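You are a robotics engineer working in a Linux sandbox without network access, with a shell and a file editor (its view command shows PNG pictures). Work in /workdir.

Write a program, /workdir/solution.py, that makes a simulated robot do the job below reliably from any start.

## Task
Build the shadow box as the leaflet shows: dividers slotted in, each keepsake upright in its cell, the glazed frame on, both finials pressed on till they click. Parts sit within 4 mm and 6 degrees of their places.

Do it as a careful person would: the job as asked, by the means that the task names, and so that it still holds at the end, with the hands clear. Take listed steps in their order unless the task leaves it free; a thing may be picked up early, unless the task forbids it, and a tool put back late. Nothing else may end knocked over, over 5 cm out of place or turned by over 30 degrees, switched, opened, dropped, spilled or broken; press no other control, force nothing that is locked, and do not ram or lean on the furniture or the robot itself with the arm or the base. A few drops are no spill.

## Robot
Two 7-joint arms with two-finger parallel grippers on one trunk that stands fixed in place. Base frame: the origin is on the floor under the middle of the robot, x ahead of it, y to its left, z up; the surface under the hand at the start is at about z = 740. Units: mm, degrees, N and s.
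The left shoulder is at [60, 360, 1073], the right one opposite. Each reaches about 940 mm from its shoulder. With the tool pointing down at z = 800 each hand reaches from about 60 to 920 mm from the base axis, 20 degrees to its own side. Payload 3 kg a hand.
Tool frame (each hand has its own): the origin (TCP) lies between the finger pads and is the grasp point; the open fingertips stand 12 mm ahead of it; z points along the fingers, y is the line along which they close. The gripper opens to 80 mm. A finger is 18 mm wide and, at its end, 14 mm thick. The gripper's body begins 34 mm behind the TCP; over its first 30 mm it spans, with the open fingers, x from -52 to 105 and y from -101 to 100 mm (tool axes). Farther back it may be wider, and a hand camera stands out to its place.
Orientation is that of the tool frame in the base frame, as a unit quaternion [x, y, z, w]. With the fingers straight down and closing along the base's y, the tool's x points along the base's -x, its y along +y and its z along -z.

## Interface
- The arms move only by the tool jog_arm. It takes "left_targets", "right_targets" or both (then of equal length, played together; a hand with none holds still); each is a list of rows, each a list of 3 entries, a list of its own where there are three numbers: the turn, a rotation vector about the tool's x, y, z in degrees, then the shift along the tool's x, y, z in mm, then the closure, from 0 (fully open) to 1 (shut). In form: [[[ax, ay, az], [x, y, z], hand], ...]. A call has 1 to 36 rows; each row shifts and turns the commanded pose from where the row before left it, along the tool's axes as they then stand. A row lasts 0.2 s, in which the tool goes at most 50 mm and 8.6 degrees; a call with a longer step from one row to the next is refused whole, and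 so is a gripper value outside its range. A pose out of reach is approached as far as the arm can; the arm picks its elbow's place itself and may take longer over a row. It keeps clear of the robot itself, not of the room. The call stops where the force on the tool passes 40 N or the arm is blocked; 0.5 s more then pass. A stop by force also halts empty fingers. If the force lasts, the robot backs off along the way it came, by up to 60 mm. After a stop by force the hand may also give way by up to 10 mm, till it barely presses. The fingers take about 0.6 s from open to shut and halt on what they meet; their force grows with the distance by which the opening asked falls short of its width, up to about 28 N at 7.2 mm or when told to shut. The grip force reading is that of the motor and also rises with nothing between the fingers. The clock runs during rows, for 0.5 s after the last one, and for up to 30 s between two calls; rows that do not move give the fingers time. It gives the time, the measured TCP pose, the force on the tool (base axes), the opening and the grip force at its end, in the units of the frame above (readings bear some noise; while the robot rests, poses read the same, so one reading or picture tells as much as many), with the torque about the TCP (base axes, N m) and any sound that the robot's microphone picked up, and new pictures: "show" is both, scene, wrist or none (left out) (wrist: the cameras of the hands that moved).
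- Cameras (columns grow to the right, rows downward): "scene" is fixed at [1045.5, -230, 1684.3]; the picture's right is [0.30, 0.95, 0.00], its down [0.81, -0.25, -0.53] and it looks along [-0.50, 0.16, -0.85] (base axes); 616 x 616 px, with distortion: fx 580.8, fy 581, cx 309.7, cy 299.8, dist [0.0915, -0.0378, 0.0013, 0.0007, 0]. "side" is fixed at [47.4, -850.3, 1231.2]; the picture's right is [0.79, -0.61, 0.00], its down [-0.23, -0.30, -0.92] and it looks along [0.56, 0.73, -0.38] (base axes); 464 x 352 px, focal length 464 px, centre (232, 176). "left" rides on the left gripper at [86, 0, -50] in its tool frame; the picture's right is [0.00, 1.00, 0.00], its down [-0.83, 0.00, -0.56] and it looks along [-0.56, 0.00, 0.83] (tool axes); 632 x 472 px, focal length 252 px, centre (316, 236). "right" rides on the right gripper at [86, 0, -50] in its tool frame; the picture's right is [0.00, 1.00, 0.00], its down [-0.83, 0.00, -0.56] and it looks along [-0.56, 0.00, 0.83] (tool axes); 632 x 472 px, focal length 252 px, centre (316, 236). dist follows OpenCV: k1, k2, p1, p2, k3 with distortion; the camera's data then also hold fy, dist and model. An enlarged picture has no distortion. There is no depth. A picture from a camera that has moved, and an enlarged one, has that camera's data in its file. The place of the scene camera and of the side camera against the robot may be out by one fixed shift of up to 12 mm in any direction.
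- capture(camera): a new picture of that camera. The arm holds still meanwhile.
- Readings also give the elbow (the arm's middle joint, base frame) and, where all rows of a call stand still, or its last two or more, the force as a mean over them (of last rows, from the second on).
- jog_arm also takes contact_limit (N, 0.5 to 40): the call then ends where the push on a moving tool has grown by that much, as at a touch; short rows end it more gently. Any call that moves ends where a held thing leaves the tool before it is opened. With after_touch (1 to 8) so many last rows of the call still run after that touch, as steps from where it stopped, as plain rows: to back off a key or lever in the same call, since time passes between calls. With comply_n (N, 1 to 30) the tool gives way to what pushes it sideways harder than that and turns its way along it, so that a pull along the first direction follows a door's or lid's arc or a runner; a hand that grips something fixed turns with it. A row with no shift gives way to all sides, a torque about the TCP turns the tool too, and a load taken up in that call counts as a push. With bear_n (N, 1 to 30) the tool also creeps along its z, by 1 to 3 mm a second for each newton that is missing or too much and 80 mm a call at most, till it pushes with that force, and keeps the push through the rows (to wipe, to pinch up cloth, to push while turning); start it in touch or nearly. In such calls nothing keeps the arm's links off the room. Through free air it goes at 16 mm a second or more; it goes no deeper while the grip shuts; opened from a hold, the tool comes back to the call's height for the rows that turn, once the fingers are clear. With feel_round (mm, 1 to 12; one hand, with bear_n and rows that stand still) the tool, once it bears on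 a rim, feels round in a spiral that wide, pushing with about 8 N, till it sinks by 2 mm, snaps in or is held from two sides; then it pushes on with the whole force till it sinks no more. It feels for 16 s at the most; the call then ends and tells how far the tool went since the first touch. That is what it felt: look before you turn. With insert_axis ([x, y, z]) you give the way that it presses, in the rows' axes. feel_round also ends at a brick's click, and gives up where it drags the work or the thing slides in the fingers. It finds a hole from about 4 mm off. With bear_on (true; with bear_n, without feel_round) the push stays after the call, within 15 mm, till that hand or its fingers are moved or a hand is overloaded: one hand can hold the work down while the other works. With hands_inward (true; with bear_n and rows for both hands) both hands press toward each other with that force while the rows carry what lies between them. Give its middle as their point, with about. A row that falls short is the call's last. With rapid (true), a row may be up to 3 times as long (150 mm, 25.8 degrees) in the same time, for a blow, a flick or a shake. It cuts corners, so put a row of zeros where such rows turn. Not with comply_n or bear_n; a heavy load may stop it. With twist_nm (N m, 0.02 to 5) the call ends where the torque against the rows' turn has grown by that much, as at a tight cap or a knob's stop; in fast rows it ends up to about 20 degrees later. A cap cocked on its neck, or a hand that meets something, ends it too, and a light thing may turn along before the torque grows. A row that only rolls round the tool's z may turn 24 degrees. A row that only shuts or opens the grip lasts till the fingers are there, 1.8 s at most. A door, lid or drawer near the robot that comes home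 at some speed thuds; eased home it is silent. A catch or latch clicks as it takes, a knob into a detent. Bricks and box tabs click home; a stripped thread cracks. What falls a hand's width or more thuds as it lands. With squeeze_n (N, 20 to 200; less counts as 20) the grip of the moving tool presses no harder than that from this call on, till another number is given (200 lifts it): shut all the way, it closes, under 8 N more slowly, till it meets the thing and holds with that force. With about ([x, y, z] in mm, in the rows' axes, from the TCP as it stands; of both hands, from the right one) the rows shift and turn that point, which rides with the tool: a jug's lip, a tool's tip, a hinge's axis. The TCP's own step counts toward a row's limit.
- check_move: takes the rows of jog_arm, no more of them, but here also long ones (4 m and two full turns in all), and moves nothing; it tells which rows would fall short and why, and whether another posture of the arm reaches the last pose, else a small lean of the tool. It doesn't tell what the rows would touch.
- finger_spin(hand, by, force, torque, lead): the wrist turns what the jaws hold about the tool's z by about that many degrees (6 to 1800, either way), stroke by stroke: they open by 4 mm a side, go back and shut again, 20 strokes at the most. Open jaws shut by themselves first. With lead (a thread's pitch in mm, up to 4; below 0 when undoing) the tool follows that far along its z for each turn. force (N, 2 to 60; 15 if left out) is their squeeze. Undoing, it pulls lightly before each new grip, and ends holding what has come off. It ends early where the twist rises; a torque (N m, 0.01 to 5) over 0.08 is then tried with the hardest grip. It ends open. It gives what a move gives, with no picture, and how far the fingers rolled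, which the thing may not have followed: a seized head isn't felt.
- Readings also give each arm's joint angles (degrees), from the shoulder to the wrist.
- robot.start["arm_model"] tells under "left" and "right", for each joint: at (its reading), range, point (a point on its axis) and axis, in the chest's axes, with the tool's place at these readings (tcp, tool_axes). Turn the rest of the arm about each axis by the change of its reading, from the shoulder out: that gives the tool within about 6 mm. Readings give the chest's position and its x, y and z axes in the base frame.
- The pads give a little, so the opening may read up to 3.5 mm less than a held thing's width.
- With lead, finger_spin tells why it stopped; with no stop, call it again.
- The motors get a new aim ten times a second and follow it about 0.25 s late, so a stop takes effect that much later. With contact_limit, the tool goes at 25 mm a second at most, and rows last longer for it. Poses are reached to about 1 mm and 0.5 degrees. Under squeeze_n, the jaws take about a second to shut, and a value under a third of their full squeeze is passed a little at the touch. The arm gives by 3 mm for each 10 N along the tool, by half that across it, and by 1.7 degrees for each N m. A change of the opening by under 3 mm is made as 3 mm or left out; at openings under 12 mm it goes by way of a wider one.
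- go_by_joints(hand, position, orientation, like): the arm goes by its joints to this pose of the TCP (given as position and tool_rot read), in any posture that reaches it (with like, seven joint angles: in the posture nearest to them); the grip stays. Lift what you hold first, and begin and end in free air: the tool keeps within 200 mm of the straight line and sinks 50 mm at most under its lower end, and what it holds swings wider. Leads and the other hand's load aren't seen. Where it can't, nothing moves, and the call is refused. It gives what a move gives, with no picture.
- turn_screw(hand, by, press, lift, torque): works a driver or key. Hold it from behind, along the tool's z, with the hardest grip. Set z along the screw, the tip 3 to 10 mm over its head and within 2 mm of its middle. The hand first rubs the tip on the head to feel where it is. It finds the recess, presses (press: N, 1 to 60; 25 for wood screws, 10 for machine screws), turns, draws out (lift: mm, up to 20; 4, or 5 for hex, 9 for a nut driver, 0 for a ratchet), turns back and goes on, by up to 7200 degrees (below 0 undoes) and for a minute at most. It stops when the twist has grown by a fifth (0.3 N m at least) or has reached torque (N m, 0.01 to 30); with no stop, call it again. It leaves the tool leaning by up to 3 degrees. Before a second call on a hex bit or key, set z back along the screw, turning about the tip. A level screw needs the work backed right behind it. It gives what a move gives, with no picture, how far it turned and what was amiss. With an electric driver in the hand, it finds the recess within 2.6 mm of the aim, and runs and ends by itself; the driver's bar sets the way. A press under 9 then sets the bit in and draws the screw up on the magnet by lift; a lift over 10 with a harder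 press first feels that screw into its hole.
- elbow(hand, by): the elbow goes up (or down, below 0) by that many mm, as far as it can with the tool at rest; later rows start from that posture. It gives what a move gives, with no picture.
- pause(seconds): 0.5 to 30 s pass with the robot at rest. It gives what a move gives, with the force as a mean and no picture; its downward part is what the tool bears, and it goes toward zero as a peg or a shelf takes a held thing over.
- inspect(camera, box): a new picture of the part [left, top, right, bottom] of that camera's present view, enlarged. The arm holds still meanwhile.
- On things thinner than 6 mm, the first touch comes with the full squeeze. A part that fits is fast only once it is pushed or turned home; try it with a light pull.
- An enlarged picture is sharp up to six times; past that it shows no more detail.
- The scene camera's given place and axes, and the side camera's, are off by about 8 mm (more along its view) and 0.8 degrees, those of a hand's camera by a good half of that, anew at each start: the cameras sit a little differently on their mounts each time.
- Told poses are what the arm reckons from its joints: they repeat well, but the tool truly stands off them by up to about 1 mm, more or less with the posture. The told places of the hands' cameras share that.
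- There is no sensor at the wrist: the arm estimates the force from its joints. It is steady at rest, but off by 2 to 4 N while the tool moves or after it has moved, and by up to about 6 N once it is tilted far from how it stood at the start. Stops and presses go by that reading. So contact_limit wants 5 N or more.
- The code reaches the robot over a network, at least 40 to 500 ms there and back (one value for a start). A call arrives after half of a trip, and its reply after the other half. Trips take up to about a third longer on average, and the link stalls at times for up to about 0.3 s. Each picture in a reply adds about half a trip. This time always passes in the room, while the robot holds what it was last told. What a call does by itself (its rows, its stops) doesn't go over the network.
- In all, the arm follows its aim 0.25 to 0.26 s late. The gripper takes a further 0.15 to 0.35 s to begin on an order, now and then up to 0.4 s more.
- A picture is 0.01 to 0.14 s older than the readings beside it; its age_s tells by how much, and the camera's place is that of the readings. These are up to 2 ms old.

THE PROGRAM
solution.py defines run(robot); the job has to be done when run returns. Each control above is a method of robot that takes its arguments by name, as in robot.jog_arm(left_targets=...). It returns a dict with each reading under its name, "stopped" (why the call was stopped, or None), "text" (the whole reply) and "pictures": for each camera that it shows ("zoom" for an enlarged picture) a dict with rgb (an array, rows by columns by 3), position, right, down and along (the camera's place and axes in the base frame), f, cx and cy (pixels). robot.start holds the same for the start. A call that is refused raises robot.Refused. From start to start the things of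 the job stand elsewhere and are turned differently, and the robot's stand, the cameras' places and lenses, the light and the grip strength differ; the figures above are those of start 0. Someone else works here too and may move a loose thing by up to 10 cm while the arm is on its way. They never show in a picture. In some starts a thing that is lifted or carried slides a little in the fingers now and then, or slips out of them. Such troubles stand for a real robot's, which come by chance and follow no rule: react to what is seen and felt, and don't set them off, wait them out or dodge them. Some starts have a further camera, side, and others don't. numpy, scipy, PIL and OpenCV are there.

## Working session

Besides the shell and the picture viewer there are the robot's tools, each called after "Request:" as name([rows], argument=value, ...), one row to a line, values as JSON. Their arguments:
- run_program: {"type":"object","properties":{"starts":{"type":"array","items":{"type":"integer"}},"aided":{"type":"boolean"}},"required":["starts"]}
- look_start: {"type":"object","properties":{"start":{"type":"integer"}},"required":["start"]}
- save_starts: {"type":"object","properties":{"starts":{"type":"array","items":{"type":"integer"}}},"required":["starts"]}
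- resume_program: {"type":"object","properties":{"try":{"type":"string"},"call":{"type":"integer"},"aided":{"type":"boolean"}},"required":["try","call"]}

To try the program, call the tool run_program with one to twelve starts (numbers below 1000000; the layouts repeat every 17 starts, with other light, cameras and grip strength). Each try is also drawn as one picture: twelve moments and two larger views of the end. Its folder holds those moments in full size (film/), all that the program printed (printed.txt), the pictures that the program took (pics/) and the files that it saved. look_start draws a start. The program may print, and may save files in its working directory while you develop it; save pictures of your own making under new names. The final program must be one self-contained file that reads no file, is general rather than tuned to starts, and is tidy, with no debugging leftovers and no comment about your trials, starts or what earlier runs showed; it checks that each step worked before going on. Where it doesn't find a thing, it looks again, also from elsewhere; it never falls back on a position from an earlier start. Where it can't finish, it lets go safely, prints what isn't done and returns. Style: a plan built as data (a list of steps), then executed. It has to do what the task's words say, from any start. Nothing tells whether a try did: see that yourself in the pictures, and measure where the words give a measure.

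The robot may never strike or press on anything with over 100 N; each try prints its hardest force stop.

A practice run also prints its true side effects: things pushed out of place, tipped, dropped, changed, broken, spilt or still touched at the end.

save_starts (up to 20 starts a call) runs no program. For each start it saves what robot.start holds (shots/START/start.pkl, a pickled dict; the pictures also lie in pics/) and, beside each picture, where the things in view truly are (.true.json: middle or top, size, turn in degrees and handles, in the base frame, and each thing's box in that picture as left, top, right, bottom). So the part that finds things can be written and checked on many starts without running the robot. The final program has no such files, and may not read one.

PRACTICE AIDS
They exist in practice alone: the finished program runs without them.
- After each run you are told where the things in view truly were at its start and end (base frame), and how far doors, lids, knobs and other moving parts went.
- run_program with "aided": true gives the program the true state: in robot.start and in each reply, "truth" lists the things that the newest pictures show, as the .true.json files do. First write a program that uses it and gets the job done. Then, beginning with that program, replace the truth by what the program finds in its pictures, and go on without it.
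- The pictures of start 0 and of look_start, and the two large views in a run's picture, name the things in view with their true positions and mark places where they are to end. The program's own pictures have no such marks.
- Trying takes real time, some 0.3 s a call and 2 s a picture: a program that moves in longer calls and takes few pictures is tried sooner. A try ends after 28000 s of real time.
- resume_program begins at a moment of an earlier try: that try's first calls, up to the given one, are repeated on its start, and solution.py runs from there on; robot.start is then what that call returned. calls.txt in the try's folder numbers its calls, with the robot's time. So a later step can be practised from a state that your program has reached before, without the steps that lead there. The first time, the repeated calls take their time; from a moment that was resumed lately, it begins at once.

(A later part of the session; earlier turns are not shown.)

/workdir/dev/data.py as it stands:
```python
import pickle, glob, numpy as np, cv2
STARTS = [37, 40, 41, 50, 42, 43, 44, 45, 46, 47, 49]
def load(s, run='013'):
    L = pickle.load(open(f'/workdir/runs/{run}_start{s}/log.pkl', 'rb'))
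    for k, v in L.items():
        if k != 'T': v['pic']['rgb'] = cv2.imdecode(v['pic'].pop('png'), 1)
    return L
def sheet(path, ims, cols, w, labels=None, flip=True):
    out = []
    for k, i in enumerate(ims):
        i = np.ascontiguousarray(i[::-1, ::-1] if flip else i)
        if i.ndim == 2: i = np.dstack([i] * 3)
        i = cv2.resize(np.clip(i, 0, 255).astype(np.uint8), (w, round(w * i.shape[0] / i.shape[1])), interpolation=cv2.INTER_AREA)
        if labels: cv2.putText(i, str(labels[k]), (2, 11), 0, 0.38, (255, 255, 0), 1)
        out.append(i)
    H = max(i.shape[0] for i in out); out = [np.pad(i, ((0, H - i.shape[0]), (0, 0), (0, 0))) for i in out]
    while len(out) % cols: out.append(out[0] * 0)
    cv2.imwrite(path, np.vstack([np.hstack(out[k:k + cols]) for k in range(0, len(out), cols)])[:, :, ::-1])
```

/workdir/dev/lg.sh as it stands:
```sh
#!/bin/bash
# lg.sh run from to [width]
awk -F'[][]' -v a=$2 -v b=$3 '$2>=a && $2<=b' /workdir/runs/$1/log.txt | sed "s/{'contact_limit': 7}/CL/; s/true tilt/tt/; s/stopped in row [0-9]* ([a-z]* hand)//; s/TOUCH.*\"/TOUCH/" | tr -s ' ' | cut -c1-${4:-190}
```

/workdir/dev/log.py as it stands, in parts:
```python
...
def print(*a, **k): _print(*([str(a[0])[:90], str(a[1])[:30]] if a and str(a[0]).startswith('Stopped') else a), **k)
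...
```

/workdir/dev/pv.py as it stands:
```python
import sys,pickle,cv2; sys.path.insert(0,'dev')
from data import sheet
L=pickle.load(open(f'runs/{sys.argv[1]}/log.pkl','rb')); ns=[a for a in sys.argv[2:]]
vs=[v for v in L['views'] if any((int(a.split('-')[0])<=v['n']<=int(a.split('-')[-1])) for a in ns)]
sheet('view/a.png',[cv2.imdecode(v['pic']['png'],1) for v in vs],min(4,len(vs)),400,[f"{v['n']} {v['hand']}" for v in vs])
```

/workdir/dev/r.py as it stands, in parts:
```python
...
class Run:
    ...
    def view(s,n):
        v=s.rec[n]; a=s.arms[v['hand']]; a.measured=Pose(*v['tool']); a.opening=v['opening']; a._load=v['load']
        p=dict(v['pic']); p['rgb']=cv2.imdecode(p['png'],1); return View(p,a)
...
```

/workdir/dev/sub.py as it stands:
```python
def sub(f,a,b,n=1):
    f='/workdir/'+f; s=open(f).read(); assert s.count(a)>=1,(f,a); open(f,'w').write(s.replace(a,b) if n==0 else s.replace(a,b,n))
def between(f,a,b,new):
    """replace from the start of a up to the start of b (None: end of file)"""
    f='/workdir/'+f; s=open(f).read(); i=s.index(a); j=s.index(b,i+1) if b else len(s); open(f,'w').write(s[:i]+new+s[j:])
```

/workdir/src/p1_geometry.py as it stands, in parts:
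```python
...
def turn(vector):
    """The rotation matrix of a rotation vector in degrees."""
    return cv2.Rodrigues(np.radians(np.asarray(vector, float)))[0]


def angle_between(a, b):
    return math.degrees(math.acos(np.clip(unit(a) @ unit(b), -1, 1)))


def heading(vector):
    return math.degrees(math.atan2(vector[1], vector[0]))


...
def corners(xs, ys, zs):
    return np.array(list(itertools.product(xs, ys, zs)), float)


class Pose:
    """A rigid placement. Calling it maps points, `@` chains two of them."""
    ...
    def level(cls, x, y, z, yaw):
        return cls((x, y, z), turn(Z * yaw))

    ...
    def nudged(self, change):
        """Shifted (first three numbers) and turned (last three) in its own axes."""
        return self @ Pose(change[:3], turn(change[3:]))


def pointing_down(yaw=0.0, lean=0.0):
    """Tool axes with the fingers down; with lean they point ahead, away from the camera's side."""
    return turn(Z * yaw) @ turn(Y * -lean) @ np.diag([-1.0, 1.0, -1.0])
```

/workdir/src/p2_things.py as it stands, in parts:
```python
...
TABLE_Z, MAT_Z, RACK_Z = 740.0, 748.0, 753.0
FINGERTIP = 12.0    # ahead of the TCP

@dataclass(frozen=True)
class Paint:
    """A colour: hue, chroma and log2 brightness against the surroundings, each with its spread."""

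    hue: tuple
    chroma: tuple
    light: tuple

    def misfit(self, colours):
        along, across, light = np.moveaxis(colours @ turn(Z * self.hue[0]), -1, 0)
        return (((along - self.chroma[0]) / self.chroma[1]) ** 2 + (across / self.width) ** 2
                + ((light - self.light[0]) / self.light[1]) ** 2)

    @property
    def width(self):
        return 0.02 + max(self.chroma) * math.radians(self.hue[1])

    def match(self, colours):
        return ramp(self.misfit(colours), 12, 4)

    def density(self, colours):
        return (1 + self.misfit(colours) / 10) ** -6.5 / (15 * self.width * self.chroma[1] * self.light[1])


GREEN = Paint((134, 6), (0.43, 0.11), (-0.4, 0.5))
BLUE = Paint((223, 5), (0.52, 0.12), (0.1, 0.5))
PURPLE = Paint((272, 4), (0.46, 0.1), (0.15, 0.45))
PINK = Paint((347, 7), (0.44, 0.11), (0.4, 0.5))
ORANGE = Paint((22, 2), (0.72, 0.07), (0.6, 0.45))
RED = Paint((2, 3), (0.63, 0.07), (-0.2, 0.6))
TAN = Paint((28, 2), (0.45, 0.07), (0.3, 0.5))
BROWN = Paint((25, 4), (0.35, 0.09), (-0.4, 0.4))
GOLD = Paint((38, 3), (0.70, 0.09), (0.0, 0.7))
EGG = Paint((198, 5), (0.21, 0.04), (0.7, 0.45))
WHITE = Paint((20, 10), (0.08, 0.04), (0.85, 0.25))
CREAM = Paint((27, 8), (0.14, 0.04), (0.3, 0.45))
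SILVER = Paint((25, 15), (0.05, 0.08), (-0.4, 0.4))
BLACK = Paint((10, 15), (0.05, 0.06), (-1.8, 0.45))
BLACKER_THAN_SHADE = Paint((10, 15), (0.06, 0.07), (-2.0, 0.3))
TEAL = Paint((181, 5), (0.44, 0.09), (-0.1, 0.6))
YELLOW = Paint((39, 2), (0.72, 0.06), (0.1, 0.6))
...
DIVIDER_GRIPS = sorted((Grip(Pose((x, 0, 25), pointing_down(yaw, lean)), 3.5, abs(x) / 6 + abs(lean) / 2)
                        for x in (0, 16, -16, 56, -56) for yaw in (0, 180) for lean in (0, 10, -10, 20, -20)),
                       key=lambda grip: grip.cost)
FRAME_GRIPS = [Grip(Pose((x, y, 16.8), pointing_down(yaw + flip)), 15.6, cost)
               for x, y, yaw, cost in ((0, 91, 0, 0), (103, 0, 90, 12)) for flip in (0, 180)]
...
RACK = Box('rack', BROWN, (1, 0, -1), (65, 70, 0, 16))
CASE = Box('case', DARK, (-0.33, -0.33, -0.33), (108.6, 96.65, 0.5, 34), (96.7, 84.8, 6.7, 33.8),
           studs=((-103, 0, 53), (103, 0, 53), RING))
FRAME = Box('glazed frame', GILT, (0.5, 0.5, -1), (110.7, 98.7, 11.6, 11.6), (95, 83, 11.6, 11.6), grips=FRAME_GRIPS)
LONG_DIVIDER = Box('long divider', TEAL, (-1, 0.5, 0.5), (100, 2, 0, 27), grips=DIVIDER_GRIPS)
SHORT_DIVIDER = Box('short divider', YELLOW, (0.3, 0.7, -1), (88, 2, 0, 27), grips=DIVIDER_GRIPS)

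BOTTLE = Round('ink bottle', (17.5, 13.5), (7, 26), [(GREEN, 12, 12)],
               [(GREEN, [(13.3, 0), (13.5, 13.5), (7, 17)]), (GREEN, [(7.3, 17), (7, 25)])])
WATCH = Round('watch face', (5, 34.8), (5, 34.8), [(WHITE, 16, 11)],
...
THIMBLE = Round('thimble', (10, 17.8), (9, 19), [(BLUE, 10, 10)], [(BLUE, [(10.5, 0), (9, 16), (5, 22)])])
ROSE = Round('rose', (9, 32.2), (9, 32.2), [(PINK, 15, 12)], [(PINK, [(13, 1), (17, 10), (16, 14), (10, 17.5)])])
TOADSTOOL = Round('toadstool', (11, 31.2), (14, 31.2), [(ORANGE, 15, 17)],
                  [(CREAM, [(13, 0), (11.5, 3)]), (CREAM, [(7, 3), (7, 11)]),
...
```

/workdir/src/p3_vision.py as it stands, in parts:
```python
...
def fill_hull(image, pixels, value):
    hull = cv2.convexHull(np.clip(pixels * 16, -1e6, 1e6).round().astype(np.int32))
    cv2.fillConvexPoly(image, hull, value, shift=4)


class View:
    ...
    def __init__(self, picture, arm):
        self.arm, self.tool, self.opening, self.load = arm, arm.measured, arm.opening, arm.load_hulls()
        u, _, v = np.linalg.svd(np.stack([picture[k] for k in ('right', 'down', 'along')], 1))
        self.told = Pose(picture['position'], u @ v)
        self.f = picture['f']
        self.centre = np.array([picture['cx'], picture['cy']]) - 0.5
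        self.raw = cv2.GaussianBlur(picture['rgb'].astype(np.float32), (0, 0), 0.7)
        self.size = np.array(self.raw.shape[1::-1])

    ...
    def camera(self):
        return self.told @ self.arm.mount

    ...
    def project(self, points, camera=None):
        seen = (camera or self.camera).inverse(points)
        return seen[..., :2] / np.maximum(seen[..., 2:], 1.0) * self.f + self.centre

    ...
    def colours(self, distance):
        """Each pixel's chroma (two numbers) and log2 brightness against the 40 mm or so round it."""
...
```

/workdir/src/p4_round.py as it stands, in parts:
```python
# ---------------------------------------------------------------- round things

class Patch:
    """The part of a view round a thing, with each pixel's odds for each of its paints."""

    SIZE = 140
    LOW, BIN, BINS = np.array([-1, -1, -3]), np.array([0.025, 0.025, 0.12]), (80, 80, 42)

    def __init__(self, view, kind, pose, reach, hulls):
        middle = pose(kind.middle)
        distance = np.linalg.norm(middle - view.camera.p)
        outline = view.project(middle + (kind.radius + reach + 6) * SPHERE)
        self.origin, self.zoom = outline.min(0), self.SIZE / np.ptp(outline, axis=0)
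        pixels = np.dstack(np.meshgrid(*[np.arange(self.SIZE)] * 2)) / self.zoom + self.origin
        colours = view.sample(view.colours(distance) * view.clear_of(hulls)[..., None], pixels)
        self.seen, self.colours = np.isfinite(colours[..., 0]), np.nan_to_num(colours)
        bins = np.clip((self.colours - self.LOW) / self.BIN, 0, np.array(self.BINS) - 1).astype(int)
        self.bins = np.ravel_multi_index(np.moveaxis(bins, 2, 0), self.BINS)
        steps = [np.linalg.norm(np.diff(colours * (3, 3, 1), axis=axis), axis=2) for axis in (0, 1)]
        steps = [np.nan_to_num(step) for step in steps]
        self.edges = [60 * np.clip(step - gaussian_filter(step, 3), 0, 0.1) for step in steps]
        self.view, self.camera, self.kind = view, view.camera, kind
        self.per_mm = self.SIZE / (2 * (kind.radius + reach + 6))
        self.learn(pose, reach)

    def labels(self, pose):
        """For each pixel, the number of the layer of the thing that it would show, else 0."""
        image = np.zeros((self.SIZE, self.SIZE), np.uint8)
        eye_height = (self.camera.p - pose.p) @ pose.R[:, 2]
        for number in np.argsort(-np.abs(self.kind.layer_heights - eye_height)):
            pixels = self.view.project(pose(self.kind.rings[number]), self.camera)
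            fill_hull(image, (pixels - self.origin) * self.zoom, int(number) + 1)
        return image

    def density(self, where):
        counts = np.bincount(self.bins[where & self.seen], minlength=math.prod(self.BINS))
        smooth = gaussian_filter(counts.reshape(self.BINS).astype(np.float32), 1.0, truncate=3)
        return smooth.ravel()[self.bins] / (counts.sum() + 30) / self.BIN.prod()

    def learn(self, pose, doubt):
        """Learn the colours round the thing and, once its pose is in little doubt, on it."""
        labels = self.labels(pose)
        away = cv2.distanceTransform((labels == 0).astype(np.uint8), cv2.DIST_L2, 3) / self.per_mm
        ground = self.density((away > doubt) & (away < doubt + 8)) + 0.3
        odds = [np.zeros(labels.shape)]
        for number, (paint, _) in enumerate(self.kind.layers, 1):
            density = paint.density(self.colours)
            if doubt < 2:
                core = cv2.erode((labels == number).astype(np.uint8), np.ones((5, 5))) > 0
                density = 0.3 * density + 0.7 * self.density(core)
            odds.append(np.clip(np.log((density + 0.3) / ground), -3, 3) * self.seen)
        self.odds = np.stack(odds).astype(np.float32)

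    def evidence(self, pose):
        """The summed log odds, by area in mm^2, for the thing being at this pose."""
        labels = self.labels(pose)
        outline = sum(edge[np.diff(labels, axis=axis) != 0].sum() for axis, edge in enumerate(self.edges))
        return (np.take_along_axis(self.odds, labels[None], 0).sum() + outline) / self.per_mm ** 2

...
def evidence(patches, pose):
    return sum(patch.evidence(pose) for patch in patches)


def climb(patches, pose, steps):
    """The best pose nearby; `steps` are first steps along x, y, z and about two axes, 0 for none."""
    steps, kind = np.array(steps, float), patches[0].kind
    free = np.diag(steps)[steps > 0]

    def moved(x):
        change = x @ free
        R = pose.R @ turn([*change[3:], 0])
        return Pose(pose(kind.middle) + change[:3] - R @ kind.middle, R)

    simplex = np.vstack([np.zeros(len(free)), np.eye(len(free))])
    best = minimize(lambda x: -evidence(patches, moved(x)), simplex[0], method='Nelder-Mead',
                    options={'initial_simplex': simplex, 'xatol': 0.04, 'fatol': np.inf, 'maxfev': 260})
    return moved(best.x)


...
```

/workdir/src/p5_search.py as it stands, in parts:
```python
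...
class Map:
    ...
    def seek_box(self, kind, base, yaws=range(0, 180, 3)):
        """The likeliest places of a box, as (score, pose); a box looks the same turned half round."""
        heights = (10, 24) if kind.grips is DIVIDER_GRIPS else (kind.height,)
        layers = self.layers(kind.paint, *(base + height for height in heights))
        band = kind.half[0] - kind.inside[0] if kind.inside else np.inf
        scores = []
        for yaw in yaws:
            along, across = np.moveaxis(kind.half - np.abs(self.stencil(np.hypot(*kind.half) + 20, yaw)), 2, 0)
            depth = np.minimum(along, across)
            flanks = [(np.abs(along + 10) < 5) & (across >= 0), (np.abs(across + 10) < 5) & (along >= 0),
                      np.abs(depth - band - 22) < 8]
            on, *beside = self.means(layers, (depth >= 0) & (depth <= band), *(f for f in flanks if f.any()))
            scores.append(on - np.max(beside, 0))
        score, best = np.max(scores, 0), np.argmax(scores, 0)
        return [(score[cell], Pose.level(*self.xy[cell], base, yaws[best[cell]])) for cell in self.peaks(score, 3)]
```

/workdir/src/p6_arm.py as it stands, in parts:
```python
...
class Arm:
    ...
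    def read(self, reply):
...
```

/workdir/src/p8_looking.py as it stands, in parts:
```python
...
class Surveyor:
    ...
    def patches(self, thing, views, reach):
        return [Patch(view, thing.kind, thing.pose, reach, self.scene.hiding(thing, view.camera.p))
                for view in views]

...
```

View /workdir/view/a.png

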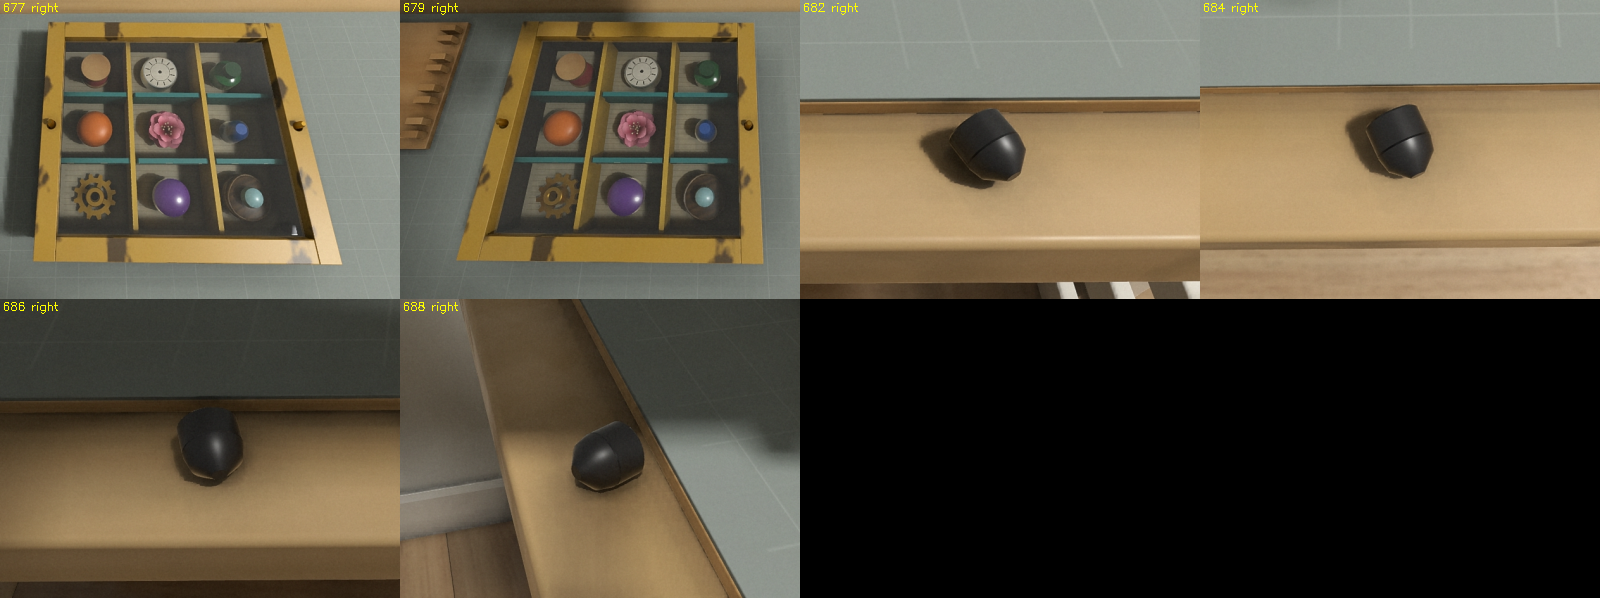

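```bash
cd /workdir && dev/lg.sh 035_start159 470 730 190 | grep -v -E 'elbow|edges|align|examined case' | grep -v -E '^\[(5[5-9]|6[0-4])' | head -34; python dev/pv.py 035_start159 490-523 680-720
```

```text
[470] transfer right cost 15.3 open 47.2 drop 4 grip [ 0. 0. 21.] pick [ 270.6 -115.2 764.7] [ 0. -28.5 0. 0. ] put [484.5 -50.3 779. ] [ 0. 0. -0. 35.9]
[476] shift_of rose [-0.2 -0.9]
[477] jog right CL [270.7, -115.0, 764.8] F [0.4, -2.1, -0.9] w 47.0 []
[479] picked w 31.1 short [-0. 0. 0.3]
[481] jog right {} [357.3, -89.1, 833.1] F [0.2, -0.6, -1.2] w 0.0 [': the held thing left the tool; the commanded pose is now the measured one']
[481] SETBACK : the held thing left the tool; the commanded pose is now the measured one
[497] round rose [493, 495, 497] shift [ 20.8 -2.2 -16.8] tilt 92 like [1.2 1.7 1.1] ERR [ 11.4 18.8 -24. ] tt 131 yaw -46.0
[503] assign rose True [ 373.9 -112.2 748. ] yaw 0.0 tilt 0.0
[510] round rose [506, 508, 510] shift [0.3 2.2 6.1] tilt 37 like [2.6 2.7 2.5] ERR [ 1.2 0. -1.1] tt 131 yaw -46.0
[510] examined rose [ 379.4 -109.1 755.9] yaw -170.3 tilt 36.8 ERR [ 1.2 0. -1.1] tt 131 yaw -46.0
[510] misplacement [125.3 0.1]
[516] transfer right cost 57.6 open 37.2 drop 10 grip [ 1.3 0. 21.6] pick [ 365.7 -111.8 772.5] [ 10.2 -43.3 0. 208.6] put [485.4 -49.5 785.6] [-4.7 6.5 0. 36. ]
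[522] shift_of rose [ 0.9 -0.5]
[523] jog right CL [361.2, -112.6, 776.9] F [1.8, -1.7, -1.9] w 36.7 [": TOUCH]
[523] SETBACK the fingers met something on their way to the rose
[538] round rose [534, 536, 538] shift [-0.3 -1.1 1.5] tilt 39 like [2.6 2.7 2.4] ERR [ 0.9 -0.1 0.4] tt 131 yaw -46.0
[538] examined rose [ 379.3 -110.7 757.5] yaw -176.0 tilt 38.5 ERR [ 0.9 -0.1 0.4] tt 131 yaw -46.0
[538] misplacement [126.3 1.6]
[544] transfer right cost 22.4 open 39.2 drop 4 grip [ 0. 0. 21.] pick [ 366.2 -111.6 774. ] [ 2.7 -38.4 0. 22. ] put [484.6 -50.5 779. ] [-0. 0. 0. 36.]
[549] shift_of rose [-7.2 -1.4]
[549] SETBACK the rose has been moved
[655] transfer right cost 29.1 open 47.2 drop 4 grip [ 0. 0. 21.] pick [ 366.9 -110.5 771.8] [ -1.6 -38.5 0. 15.6] put [484.8 -50.3 779. ] [ 0. 0. -0. 36.]
[661] shift_of rose [-3.4 -0. ]
[662] jog right CL [366.1, -110.3, 771.6] F [0.2, -2.0, -1.0] w 47.5 []
[664] picked w 31.1 short [-0.7 0. 0.3]
[670] jog right CL [483.9, -50.2, 778.7] F [-1.0, -0.7, -1.6] w 31.1 []
[686] round rose [682, 684, 686] shift [ 0.4 -0.4 -2.7] tilt 12 like [2.5 2.5 2.6] ERR [-0.1 -0.2 -3.6] tt 180 yaw -15.0
[686] examined rose [486.7 -50.3 750.8] yaw 177.9 tilt 11.6 ERR [-0.1 -0.2 -3.6] tt 180 yaw -15.0
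[686] misplacement [0.7 3.3]
[686] ASIDE rose
[686] SETBACK no hand can get at the rose
[700] round rose [696, 698, 700] shift [-0.2 0.1 0.7] tilt 10 like [2.6 2.5 2.6] ERR [-0.3 -0.1 -2.9] tt 180 yaw -15.0
[700] examined rose [485.8 -49. 751.5] yaw -135.6 tilt 10.1 ERR [-0.3 -0.1 -2.9] tt 180 yaw -15.0
[700] misplacement [0.7 2.6]
```

View /workdir/view/a.png

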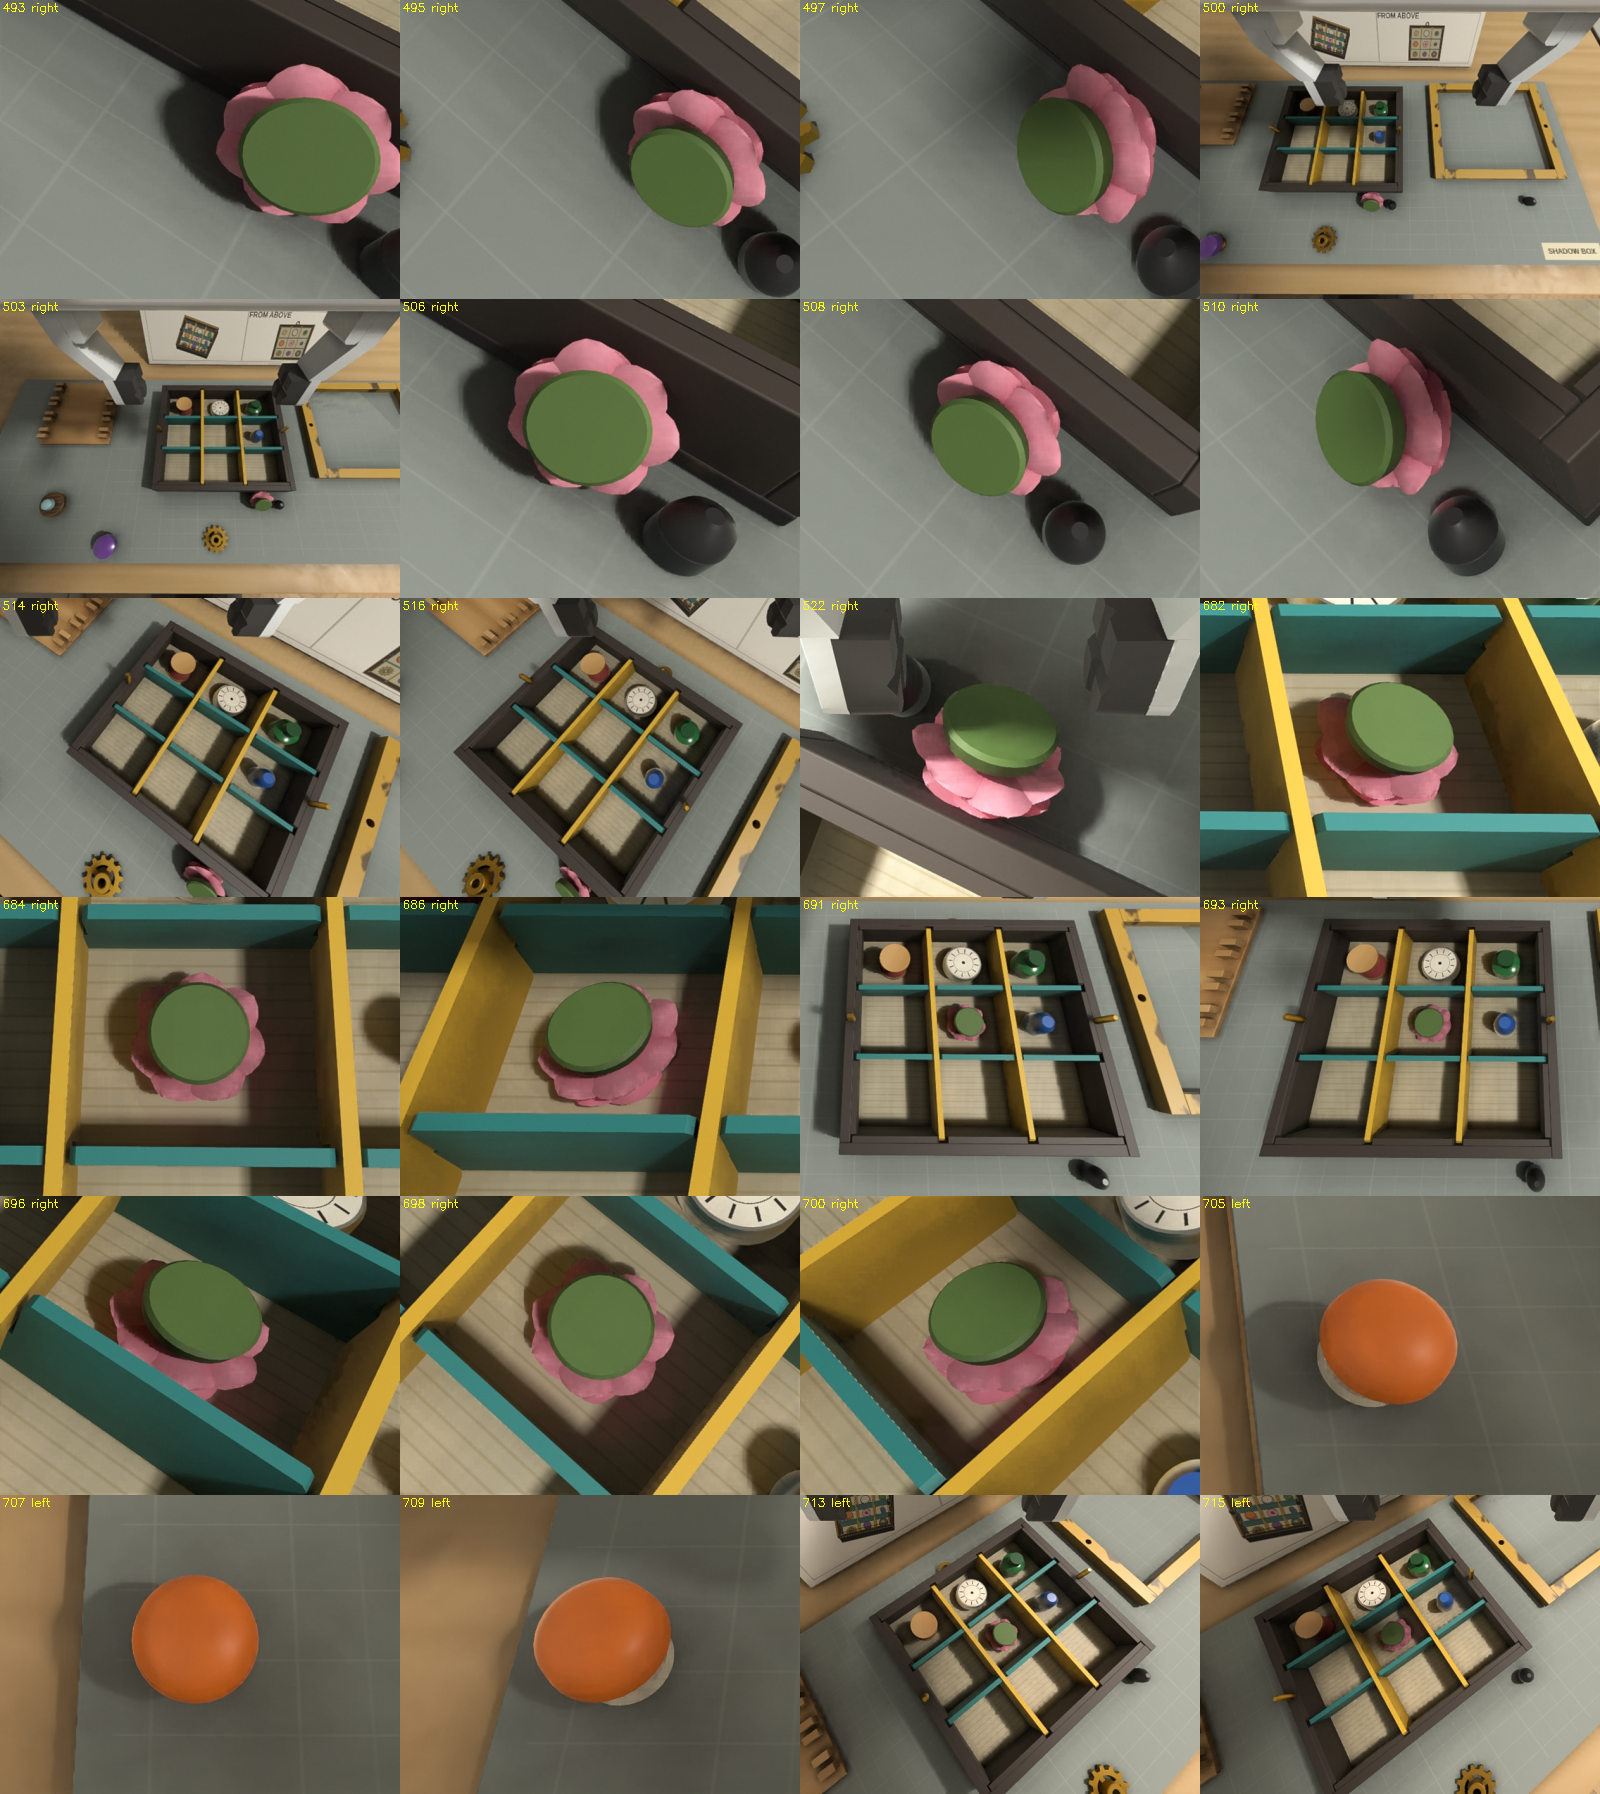

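```bash
cd /workdir && python - <<'E'
import sys,pickle,cv2; sys.path.insert(0,'dev')
from data import sheet
ims=[];ls=[]
for run,ns in (('035_start164',(91,106,108)),('035_start154',(226,228)),('035_start167',(214,))):
    L=pickle.load(open(f'runs/{run}/log.pkl','rb'))
    for v in L['views']:
        if v['n'] in ns: ims.append(cv2.imdecode(v['pic']['png'],1)); ls.append(f"{run[-3:]} {v['n']}")
sheet('view/a.png',ims,3,520,ls)
E
```

```text
(no output)
```

View /workdir/view/a.png

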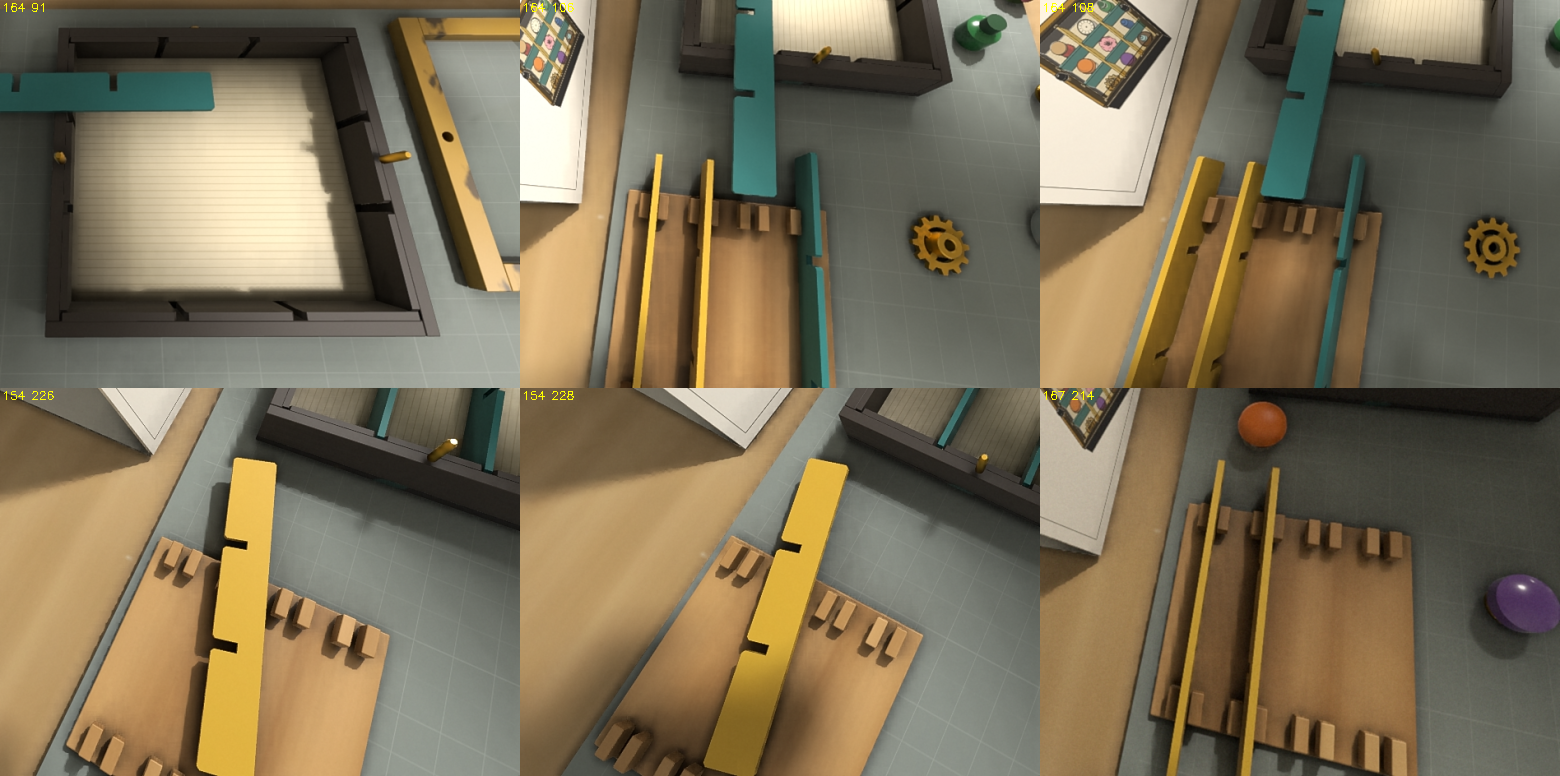

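```bash
cd /workdir && dev/lg.sh 035_start169 1016 1250 170 | grep -v -E 'elbow|round|edges|align|examined case|examined ink|jog' | head -20; python - <<'E'
exec(open('dev/r.py').read())
r=Run('035_start159')
for n in (493,508,522,682,684,686,696):
    v=r.view(n); c=v.colours(110); hue=np.degrees(np.arctan2(c[...,1],c[...,0])); ch=np.hypot(c[...,0],c[...,1])
    m=(hue>70)&(hue<120)&(ch>0.25)
    print(n,m.sum(),*(np.percentile(a[m],[10,50,90]).round(2).tolist() for a in (hue,ch,c[...,2])))
E
```

```text
[1016] examined glazed frame [ 758.9 -227. 748. ] yaw 90.4 tilt 0.0 ERR [-0.1 -1. -0.2] tt 0 yaw -90.0
[1016] STEP 4 stand in the ink bottle at (66, 58)
[1023] misplacement [6. 1.1]
[1023] SLIDE ink bottle [-5.8 -1.6 -1.1]
[1043] misplacement [6.5 0.6]
[1043] SLIDE ink bottle [-6.4 -1.5 -0.6]
[1064] misplacement [6.6 0.6]
[1064] SLIDE ink bottle [-6.4 -1.7 -0.6]
[1085] misplacement [6.8 0.7]
[1085] SLIDE ink bottle [-6.7 -1.3 -0.7]
[1106] misplacement [6.3 0.9]
[1106] SLIDE ink bottle [-6.1 -1.8 -0.9]
[1124] misplacement [6.5 0.8]
[1124] SLIDE ink bottle [-6.3 -1.4 -0.8]
[1145] misplacement [7. 0.6]
[1145] SLIDE ink bottle [-6.8 -1.8 -0.6]
[1162] misplacement [7. 1.]
[1162] SLIDE ink bottle [-6.8 -1.5 -1. ]
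[1181] misplacement [7.6 0.6]
[1181] SLIDE ink bottle [-7.4 -1.8 -0.6]
493 32005 [85.78, 86.69, 87.71] [0.35, 0.36, 0.37] [-0.18, -0.02, 0.18]
508 18057 [85.69, 86.66, 87.47] [0.35, 0.39, 0.4] [-0.4, -0.37, -0.32]
522 19043 [83.1, 85.1, 86.78] [0.34, 0.36, 0.39] [-0.37, -0.18, 0.65]
682 18765 [83.32, 85.83, 86.57] [0.33, 0.35, 0.36] [-0.23, 0.34, 0.39]
684 19865 [84.76, 86.0, 86.88] [0.34, 0.35, 0.36] [-0.05, 0.13, 0.16]
686 18444 [84.59, 85.91, 86.73] [0.36, 0.39, 0.4] [-0.11, 0.15, 0.37]
696 22279 [84.52, 85.99, 86.85] [0.36, 0.38, 0.39] [0.15, 0.35, 0.39]
```

```bash
cd /workdir && cp -r src /tmp/src_before_relay && python - <<'E'
import sys; sys.path.insert(0,'dev')
from sub import *
f='src/p2_things.py'
sub(f,"BLUE = Paint","LEAF = Paint((86, 5), (0.37, 0.07), (0.0, 0.5))\nBLUE = Paint")
between(f,'@dataclass(frozen=True)\nclass Grip','FRAME_GRIPS = ','''@dataclass(frozen=True)
class Grip:
    """A way to hold a thing: the tool's pose in the thing's axes, and the opening that it reads."""

    pose: Pose
    width: float
    cost: float = 0
    symmetric: bool = True      # it serves as well when turned as the thing may be


def strung(corner_points):
    """Points close together along the lines from each of these to the next."""
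    ends = np.array(corner_points, float)
    return np.vstack([ends[:1], *(np.linspace(a, b, math.ceil(np.linalg.norm(a - b) / 2) + 1)[1:]
                                  for a, b in zip(ends, ends[1:]))])


@dataclass(eq=False)
class Round:
    """A kind of thing turned about its upright axis; its origin is the middle of its foot."""

    name: str
    hold: tuple         # height of the fingertips, and the opening there, when held from above
    waist: tuple        # height and opening at the part by which it is held when it lies
    marks: list         # (paint, radius, height) of discs that tell it from afar
    layers: list        # (paint, outline as (radius, height) pairs) of convex layers, lowest first

    def __post_init__(self):
        self.paints, outlines = zip(*self.layers)
        self.pieces = [(number, self.rings(outline)) for number, outline in enumerate(outlines, 1)]
        self.points, self.solids = np.vstack([self.rings(strung(outline)) for outline in outlines]), []
        self.height, self.foot = self.points[:, 2].max(), outlines[0][0][0]
        self.middle = Z * self.height / 2
        self.radius = np.linalg.norm(self.points - self.middle, axis=1).max()
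        self.turns = [Pose.level(0, 0, 0, yaw) for yaw in range(0, 360, 18)]
        self.grips = [self.grip(self.hold[0] + 3 + abs(lean) / 12, self.hold[1], lean, 3, abs(lean) / 3)
                      for lean in sorted(range(-40, 41, 8), key=abs)]
        self.turning_grips = [self.grip(*self.waist, side * lean, 6) for lean in range(30, 180, 8) for side in SIDES]
        # Upside down, it goes from one hand to another that faces it and closes crosswise.
        crosswise = Grip(Pose.level(0, 0, 0, 90) @ self.grips[0].pose, self.hold[1])
        self.relays = [(self.grip(*self.waist, lean, 4), crosswise) for lean in (180, 162, -162)]
        self.offers = [turn(X * side * 90) @ turn(Z * yaw) for side in SIDES for yaw in (90, -90)]

    @staticmethod
    def rings(outline):
        return np.vstack([CIRCLE * radius + Z * height for radius, height in outline])

    @staticmethod
    def grip(height, width, lean, depth, cost=0):
        R = pointing_down(0, lean)
        return Grip(Pose(Z * height - R[:, 2] * (FINGERTIP - depth), R), width, cost)

    def lying(self, middle, axis):
        """The pose that puts its middle there and its upright axis along `axis`."""
        R = turn(Z * heading(axis)) @ turn(Y * angle_between(axis, Z))
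        return Pose(middle - R @ self.middle, R)


@dataclass(eq=False)
class Box:
    """A kind of rectangular thing; its origin is the middle of its underside, x its long way."""

    name: str
    paint: Paint
    tint: tuple             # weights of red, green and blue by which it stands out
    outside: tuple          # half length, half width and the two heights of the edges that show
    inside: tuple = None    # the same for its hollow
    studs: tuple = ()       # tops of what sticks out of it
    grips: tuple = ()

    def __post_init__(self):
        self.half, self.height = np.array(self.outside[:2]), self.outside[3]
        self.middle = Z * self.height / 2
        self.turns = [Pose(), Pose.level(0, 0, 0, 180)]
        (x, y), heights = self.half, (0, self.height)
        self.hull = corners(x * SIDES, y * SIDES, heights)
        self.solids = [self.hull]
        if self.inside:
            self.solids = [corners(side * np.array(xs), side * np.array(ys), heights) for side in SIDES
                           for xs, ys in (((-x, x), (self.inside[1], y)), ((self.inside[0], x), (-y, y)))]
        rims = [strung(solid[[1, 3, 7, 5, 1]]) for solid in self.solids]
        self.points = np.vstack([*rims, *(CIRCLE * 3 + stud for stud in self.studs), self.hull])


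class Divider(Box):
    """A strip on edge, with two notches that open to its top or its foot."""

    def __init__(self, name, paint, tint, half_length, notch, open_at, catches):
        super().__init__(name, paint, tint, (half_length, 2, 0, 27))
        self.catches = catches      # heights over its seat at which it enters slots
        self.flat = Box(name, paint, tint, (half_length, 13.5, 0, 4))
        self.paints, self.radius = [paint], half_length + 1
        teeth = (notch + 2.5, half_length), (2.5 - notch, notch - 2.5), (-half_length, -notch - 2.5)
        self.pieces = [(1, corners(xs, (-2, 2), (13.5, open_at))) for xs in teeth]
        self.pieces.append((1, corners(half_length * SIDES, (-2, 2), (13.5, 27 - open_at))))
        self.grips = sorted((self.by_faces(x, yaw, lean) for x in (0, 16, -16, 56, -56) for yaw in (0, 180)
                             for lean in (0, 10, -10, 20, -20)), key=lambda grip: grip.cost)
        # Lying flat, it is taken by its edges at one end, and the other hand takes the other end.
        self.relays = [(self.by_edges(x, side * (90 + askew), depth), self.by_faces(x - 130, 0, 0))
                       for x in (74, 60) for side in SIDES for askew in (0, 15, -15, 30, -30) for depth in (1, 3, 6)]
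        self.offers = [turn(Z * yaw) @ turn(X * roll) for yaw in (90, -90) for roll in (45, -45)]

    @staticmethod
    def by_faces(x, yaw, lean):
        return Grip(Pose((x, 0, 25), pointing_down(yaw, lean)), 3.5, abs(x) / 6 + abs(lean) / 2)

    def by_edges(self, x, roll, depth):
        R = turn(X * roll) @ pointing_down(180)
        askew = math.radians(abs(abs(roll) - 90))
        beyond = depth + 13.5 * math.sin(askew)
        pose = Pose(self.middle + X * x + R[:, 2] * (beyond - FINGERTIP), R)
        return Grip(pose, 27 * math.cos(askew) + 4 * math.sin(askew) - 1, 30 * askew + 6 / depth + (74 - x) / 7)


''')
between(f,"LONG_DIVIDER = ","\nBOTTLE = ","""LONG_DIVIDER = Divider('long divider', TEAL, (-1, 0.5, 0.5), 100, 33, 27, catches=(28,))
SHORT_DIVIDER = Divider('short divider', YELLOW, (0.3, 0.7, -1), 88, 29, 0, catches=(28, 11.5))
""")
sub(f,"[(PINK, 15, 12)], [(PINK, [(13, 1), (17, 10), (16, 14), (10, 17.5)])])","[(PINK, 15, 12)],\n             [(LEAF, [(13, 0), (13, 3)]), (PINK, [(8, 3), (17, 10), (16, 14), (10, 17.5)])])")
f='src/p4_round.py'
sub(f,"# ---------------------------------------------------------------- round things","# ---------------------------------------------------------------- silhouettes")
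sub(f,"    SIZE = 140\n","")
sub(f,"        self.origin, self.zoom = outline.min(0), self.SIZE / np.ptp(outline, axis=0)\n","        self.size = 140 if isinstance(kind, Round) else 300\n        self.origin, self.zoom = outline.min(0), self.size / np.ptp(outline, axis=0)\n")
sub(f,"self.SIZE","self.size",0)
between(f,"    def labels(","    def density",'''    def labels(self, pose):
        """For each pixel, the number of the thing's paint that it would show, else 0."""
        image = np.zeros((self.size, self.size), np.uint8)
        eye_height = (self.camera.p - pose.p) @ pose.R[:, 2]
        for number, points in sorted(self.kind.pieces, key=lambda piece: -abs(piece[1][:, 2].mean() - eye_height)):
            fill_hull(image, (self.view.project(pose(points), self.camera) - self.origin) * self.zoom, number)
        return image

''')
sub(f,"for number, (paint, _) in enumerate(self.kind.layers, 1):","for number, paint in enumerate(self.kind.paints, 1):")
sub(f,'''`steps` are first steps along x, y, z and about two axes, 0 for none."""
    steps, kind = np.array(steps, float), patches[0].kind
    free = np.diag(steps)[steps > 0]
''','''`steps` are first steps along x, y, z and about its own axes, 0 for none."""
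    steps, kind = np.array(steps, float), patches[0].kind
    free = (np.eye(6)[:len(steps)] * steps[:, None])[steps > 0]
''')
sub(f,"turn([*change[3:], 0])","turn(change[3:])")
open('/workdir/'+f,'a').write('''

def fit_divider(patches, pose):
    """The pose of a divider near this one, whether it stands, leans or lies."""
    kind = patches[0].kind

    def rolled(guess, roll):
        return guess @ Pose(kind.middle, turn(X * roll)) @ Pose(-kind.middle)

    def best(guesses, steps):
        return max((climb(patches, guess, steps) for guess in guesses), key=lambda fit: evidence(patches, fit))

    pose = best([pose], (10, 10, 10, 0, 4, 4))
    for doubt in (4, 1.5):
        pose = best((rolled(pose, roll) for roll in range(0, 180, 36)), (4, 4, 4, 15, 2, 2))
        for patch in patches:
            patch.learn(pose, doubt)
    return best((rolled(pose, roll) for roll in (0, 180)), (1.5, 1.5, 1.5, 5, 0.7, 0.7))
''')
f='src/p5_search.py'
sub(f,"kind.grips is DIVIDER_GRIPS","isinstance(kind, Divider)")
open('/workdir/'+f,'a').write('''
    def seek_divider(self, kind):
        """The likeliest places of a divider that stands, or lies on the mat, the rack or the case."""
        found = self.seek_box(kind, RACK_Z)
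        for below in (0, RACK.height, CASE.height):
            found += [(score, pose @ Pose((0, 13.5, 2), turn(X * 90)))
                      for score, pose in self.seek_box(kind.flat, MAT_Z + below)]
        return sorted(found, key=lambda candidate: -candidate[0])
''')
E
grep -n 'DIVIDER_GRIPS\|\.layers\|\.rings\|CATCHES\|SIZE' src/*.py dev/log.py dev/r.py | cut -c1-170
```

```text
src/p2_things.py:82:        self.paints, outlines = zip(*self.layers)
src/p2_things.py:83:        self.pieces = [(number, self.rings(outline)) for number, outline in enumerate(outlines, 1)]
src/p2_things.py:84:        self.points, self.solids = np.vstack([self.rings(strung(outline)) for outline in outlines]), []
src/p5_search.py:58:            on, *beside = self.means(self.layers(paint, ground + height), distance <= radius, *sectors)
src/p5_search.py:66:        layers = self.layers(kind.paint, *(base + height for height in heights))
src/p7_scene.py:89:        return RACK_Z if kind.grips is DIVIDER_GRIPS else MAT_Z
src/p8_looking.py:196:        dividers = [part.pose for part in scene.known() if part.kind.grips is DIVIDER_GRIPS]
src/p8_looking.py:210:            base = thing.pose.p[2] if thing.place else RACK_Z if kind.grips is DIVIDER_GRIPS else MAT_Z
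src/p8_looking.py:253:            if kind.grips is DIVIDER_GRIPS:
src/p9_build.py:9:CATCHES = {LONG_DIVIDER: (28,), SHORT_DIVIDER: (28, 11.5)}      # heights over its seat at which it enters slots
src/p9_build.py:273:        for height in CATCHES.get(kind, ()):
dev/r.py:31:    v=p.view; px=np.dstack(np.meshgrid(*[np.arange(p.SIZE)]*2))/p.zoom+p.origin
```

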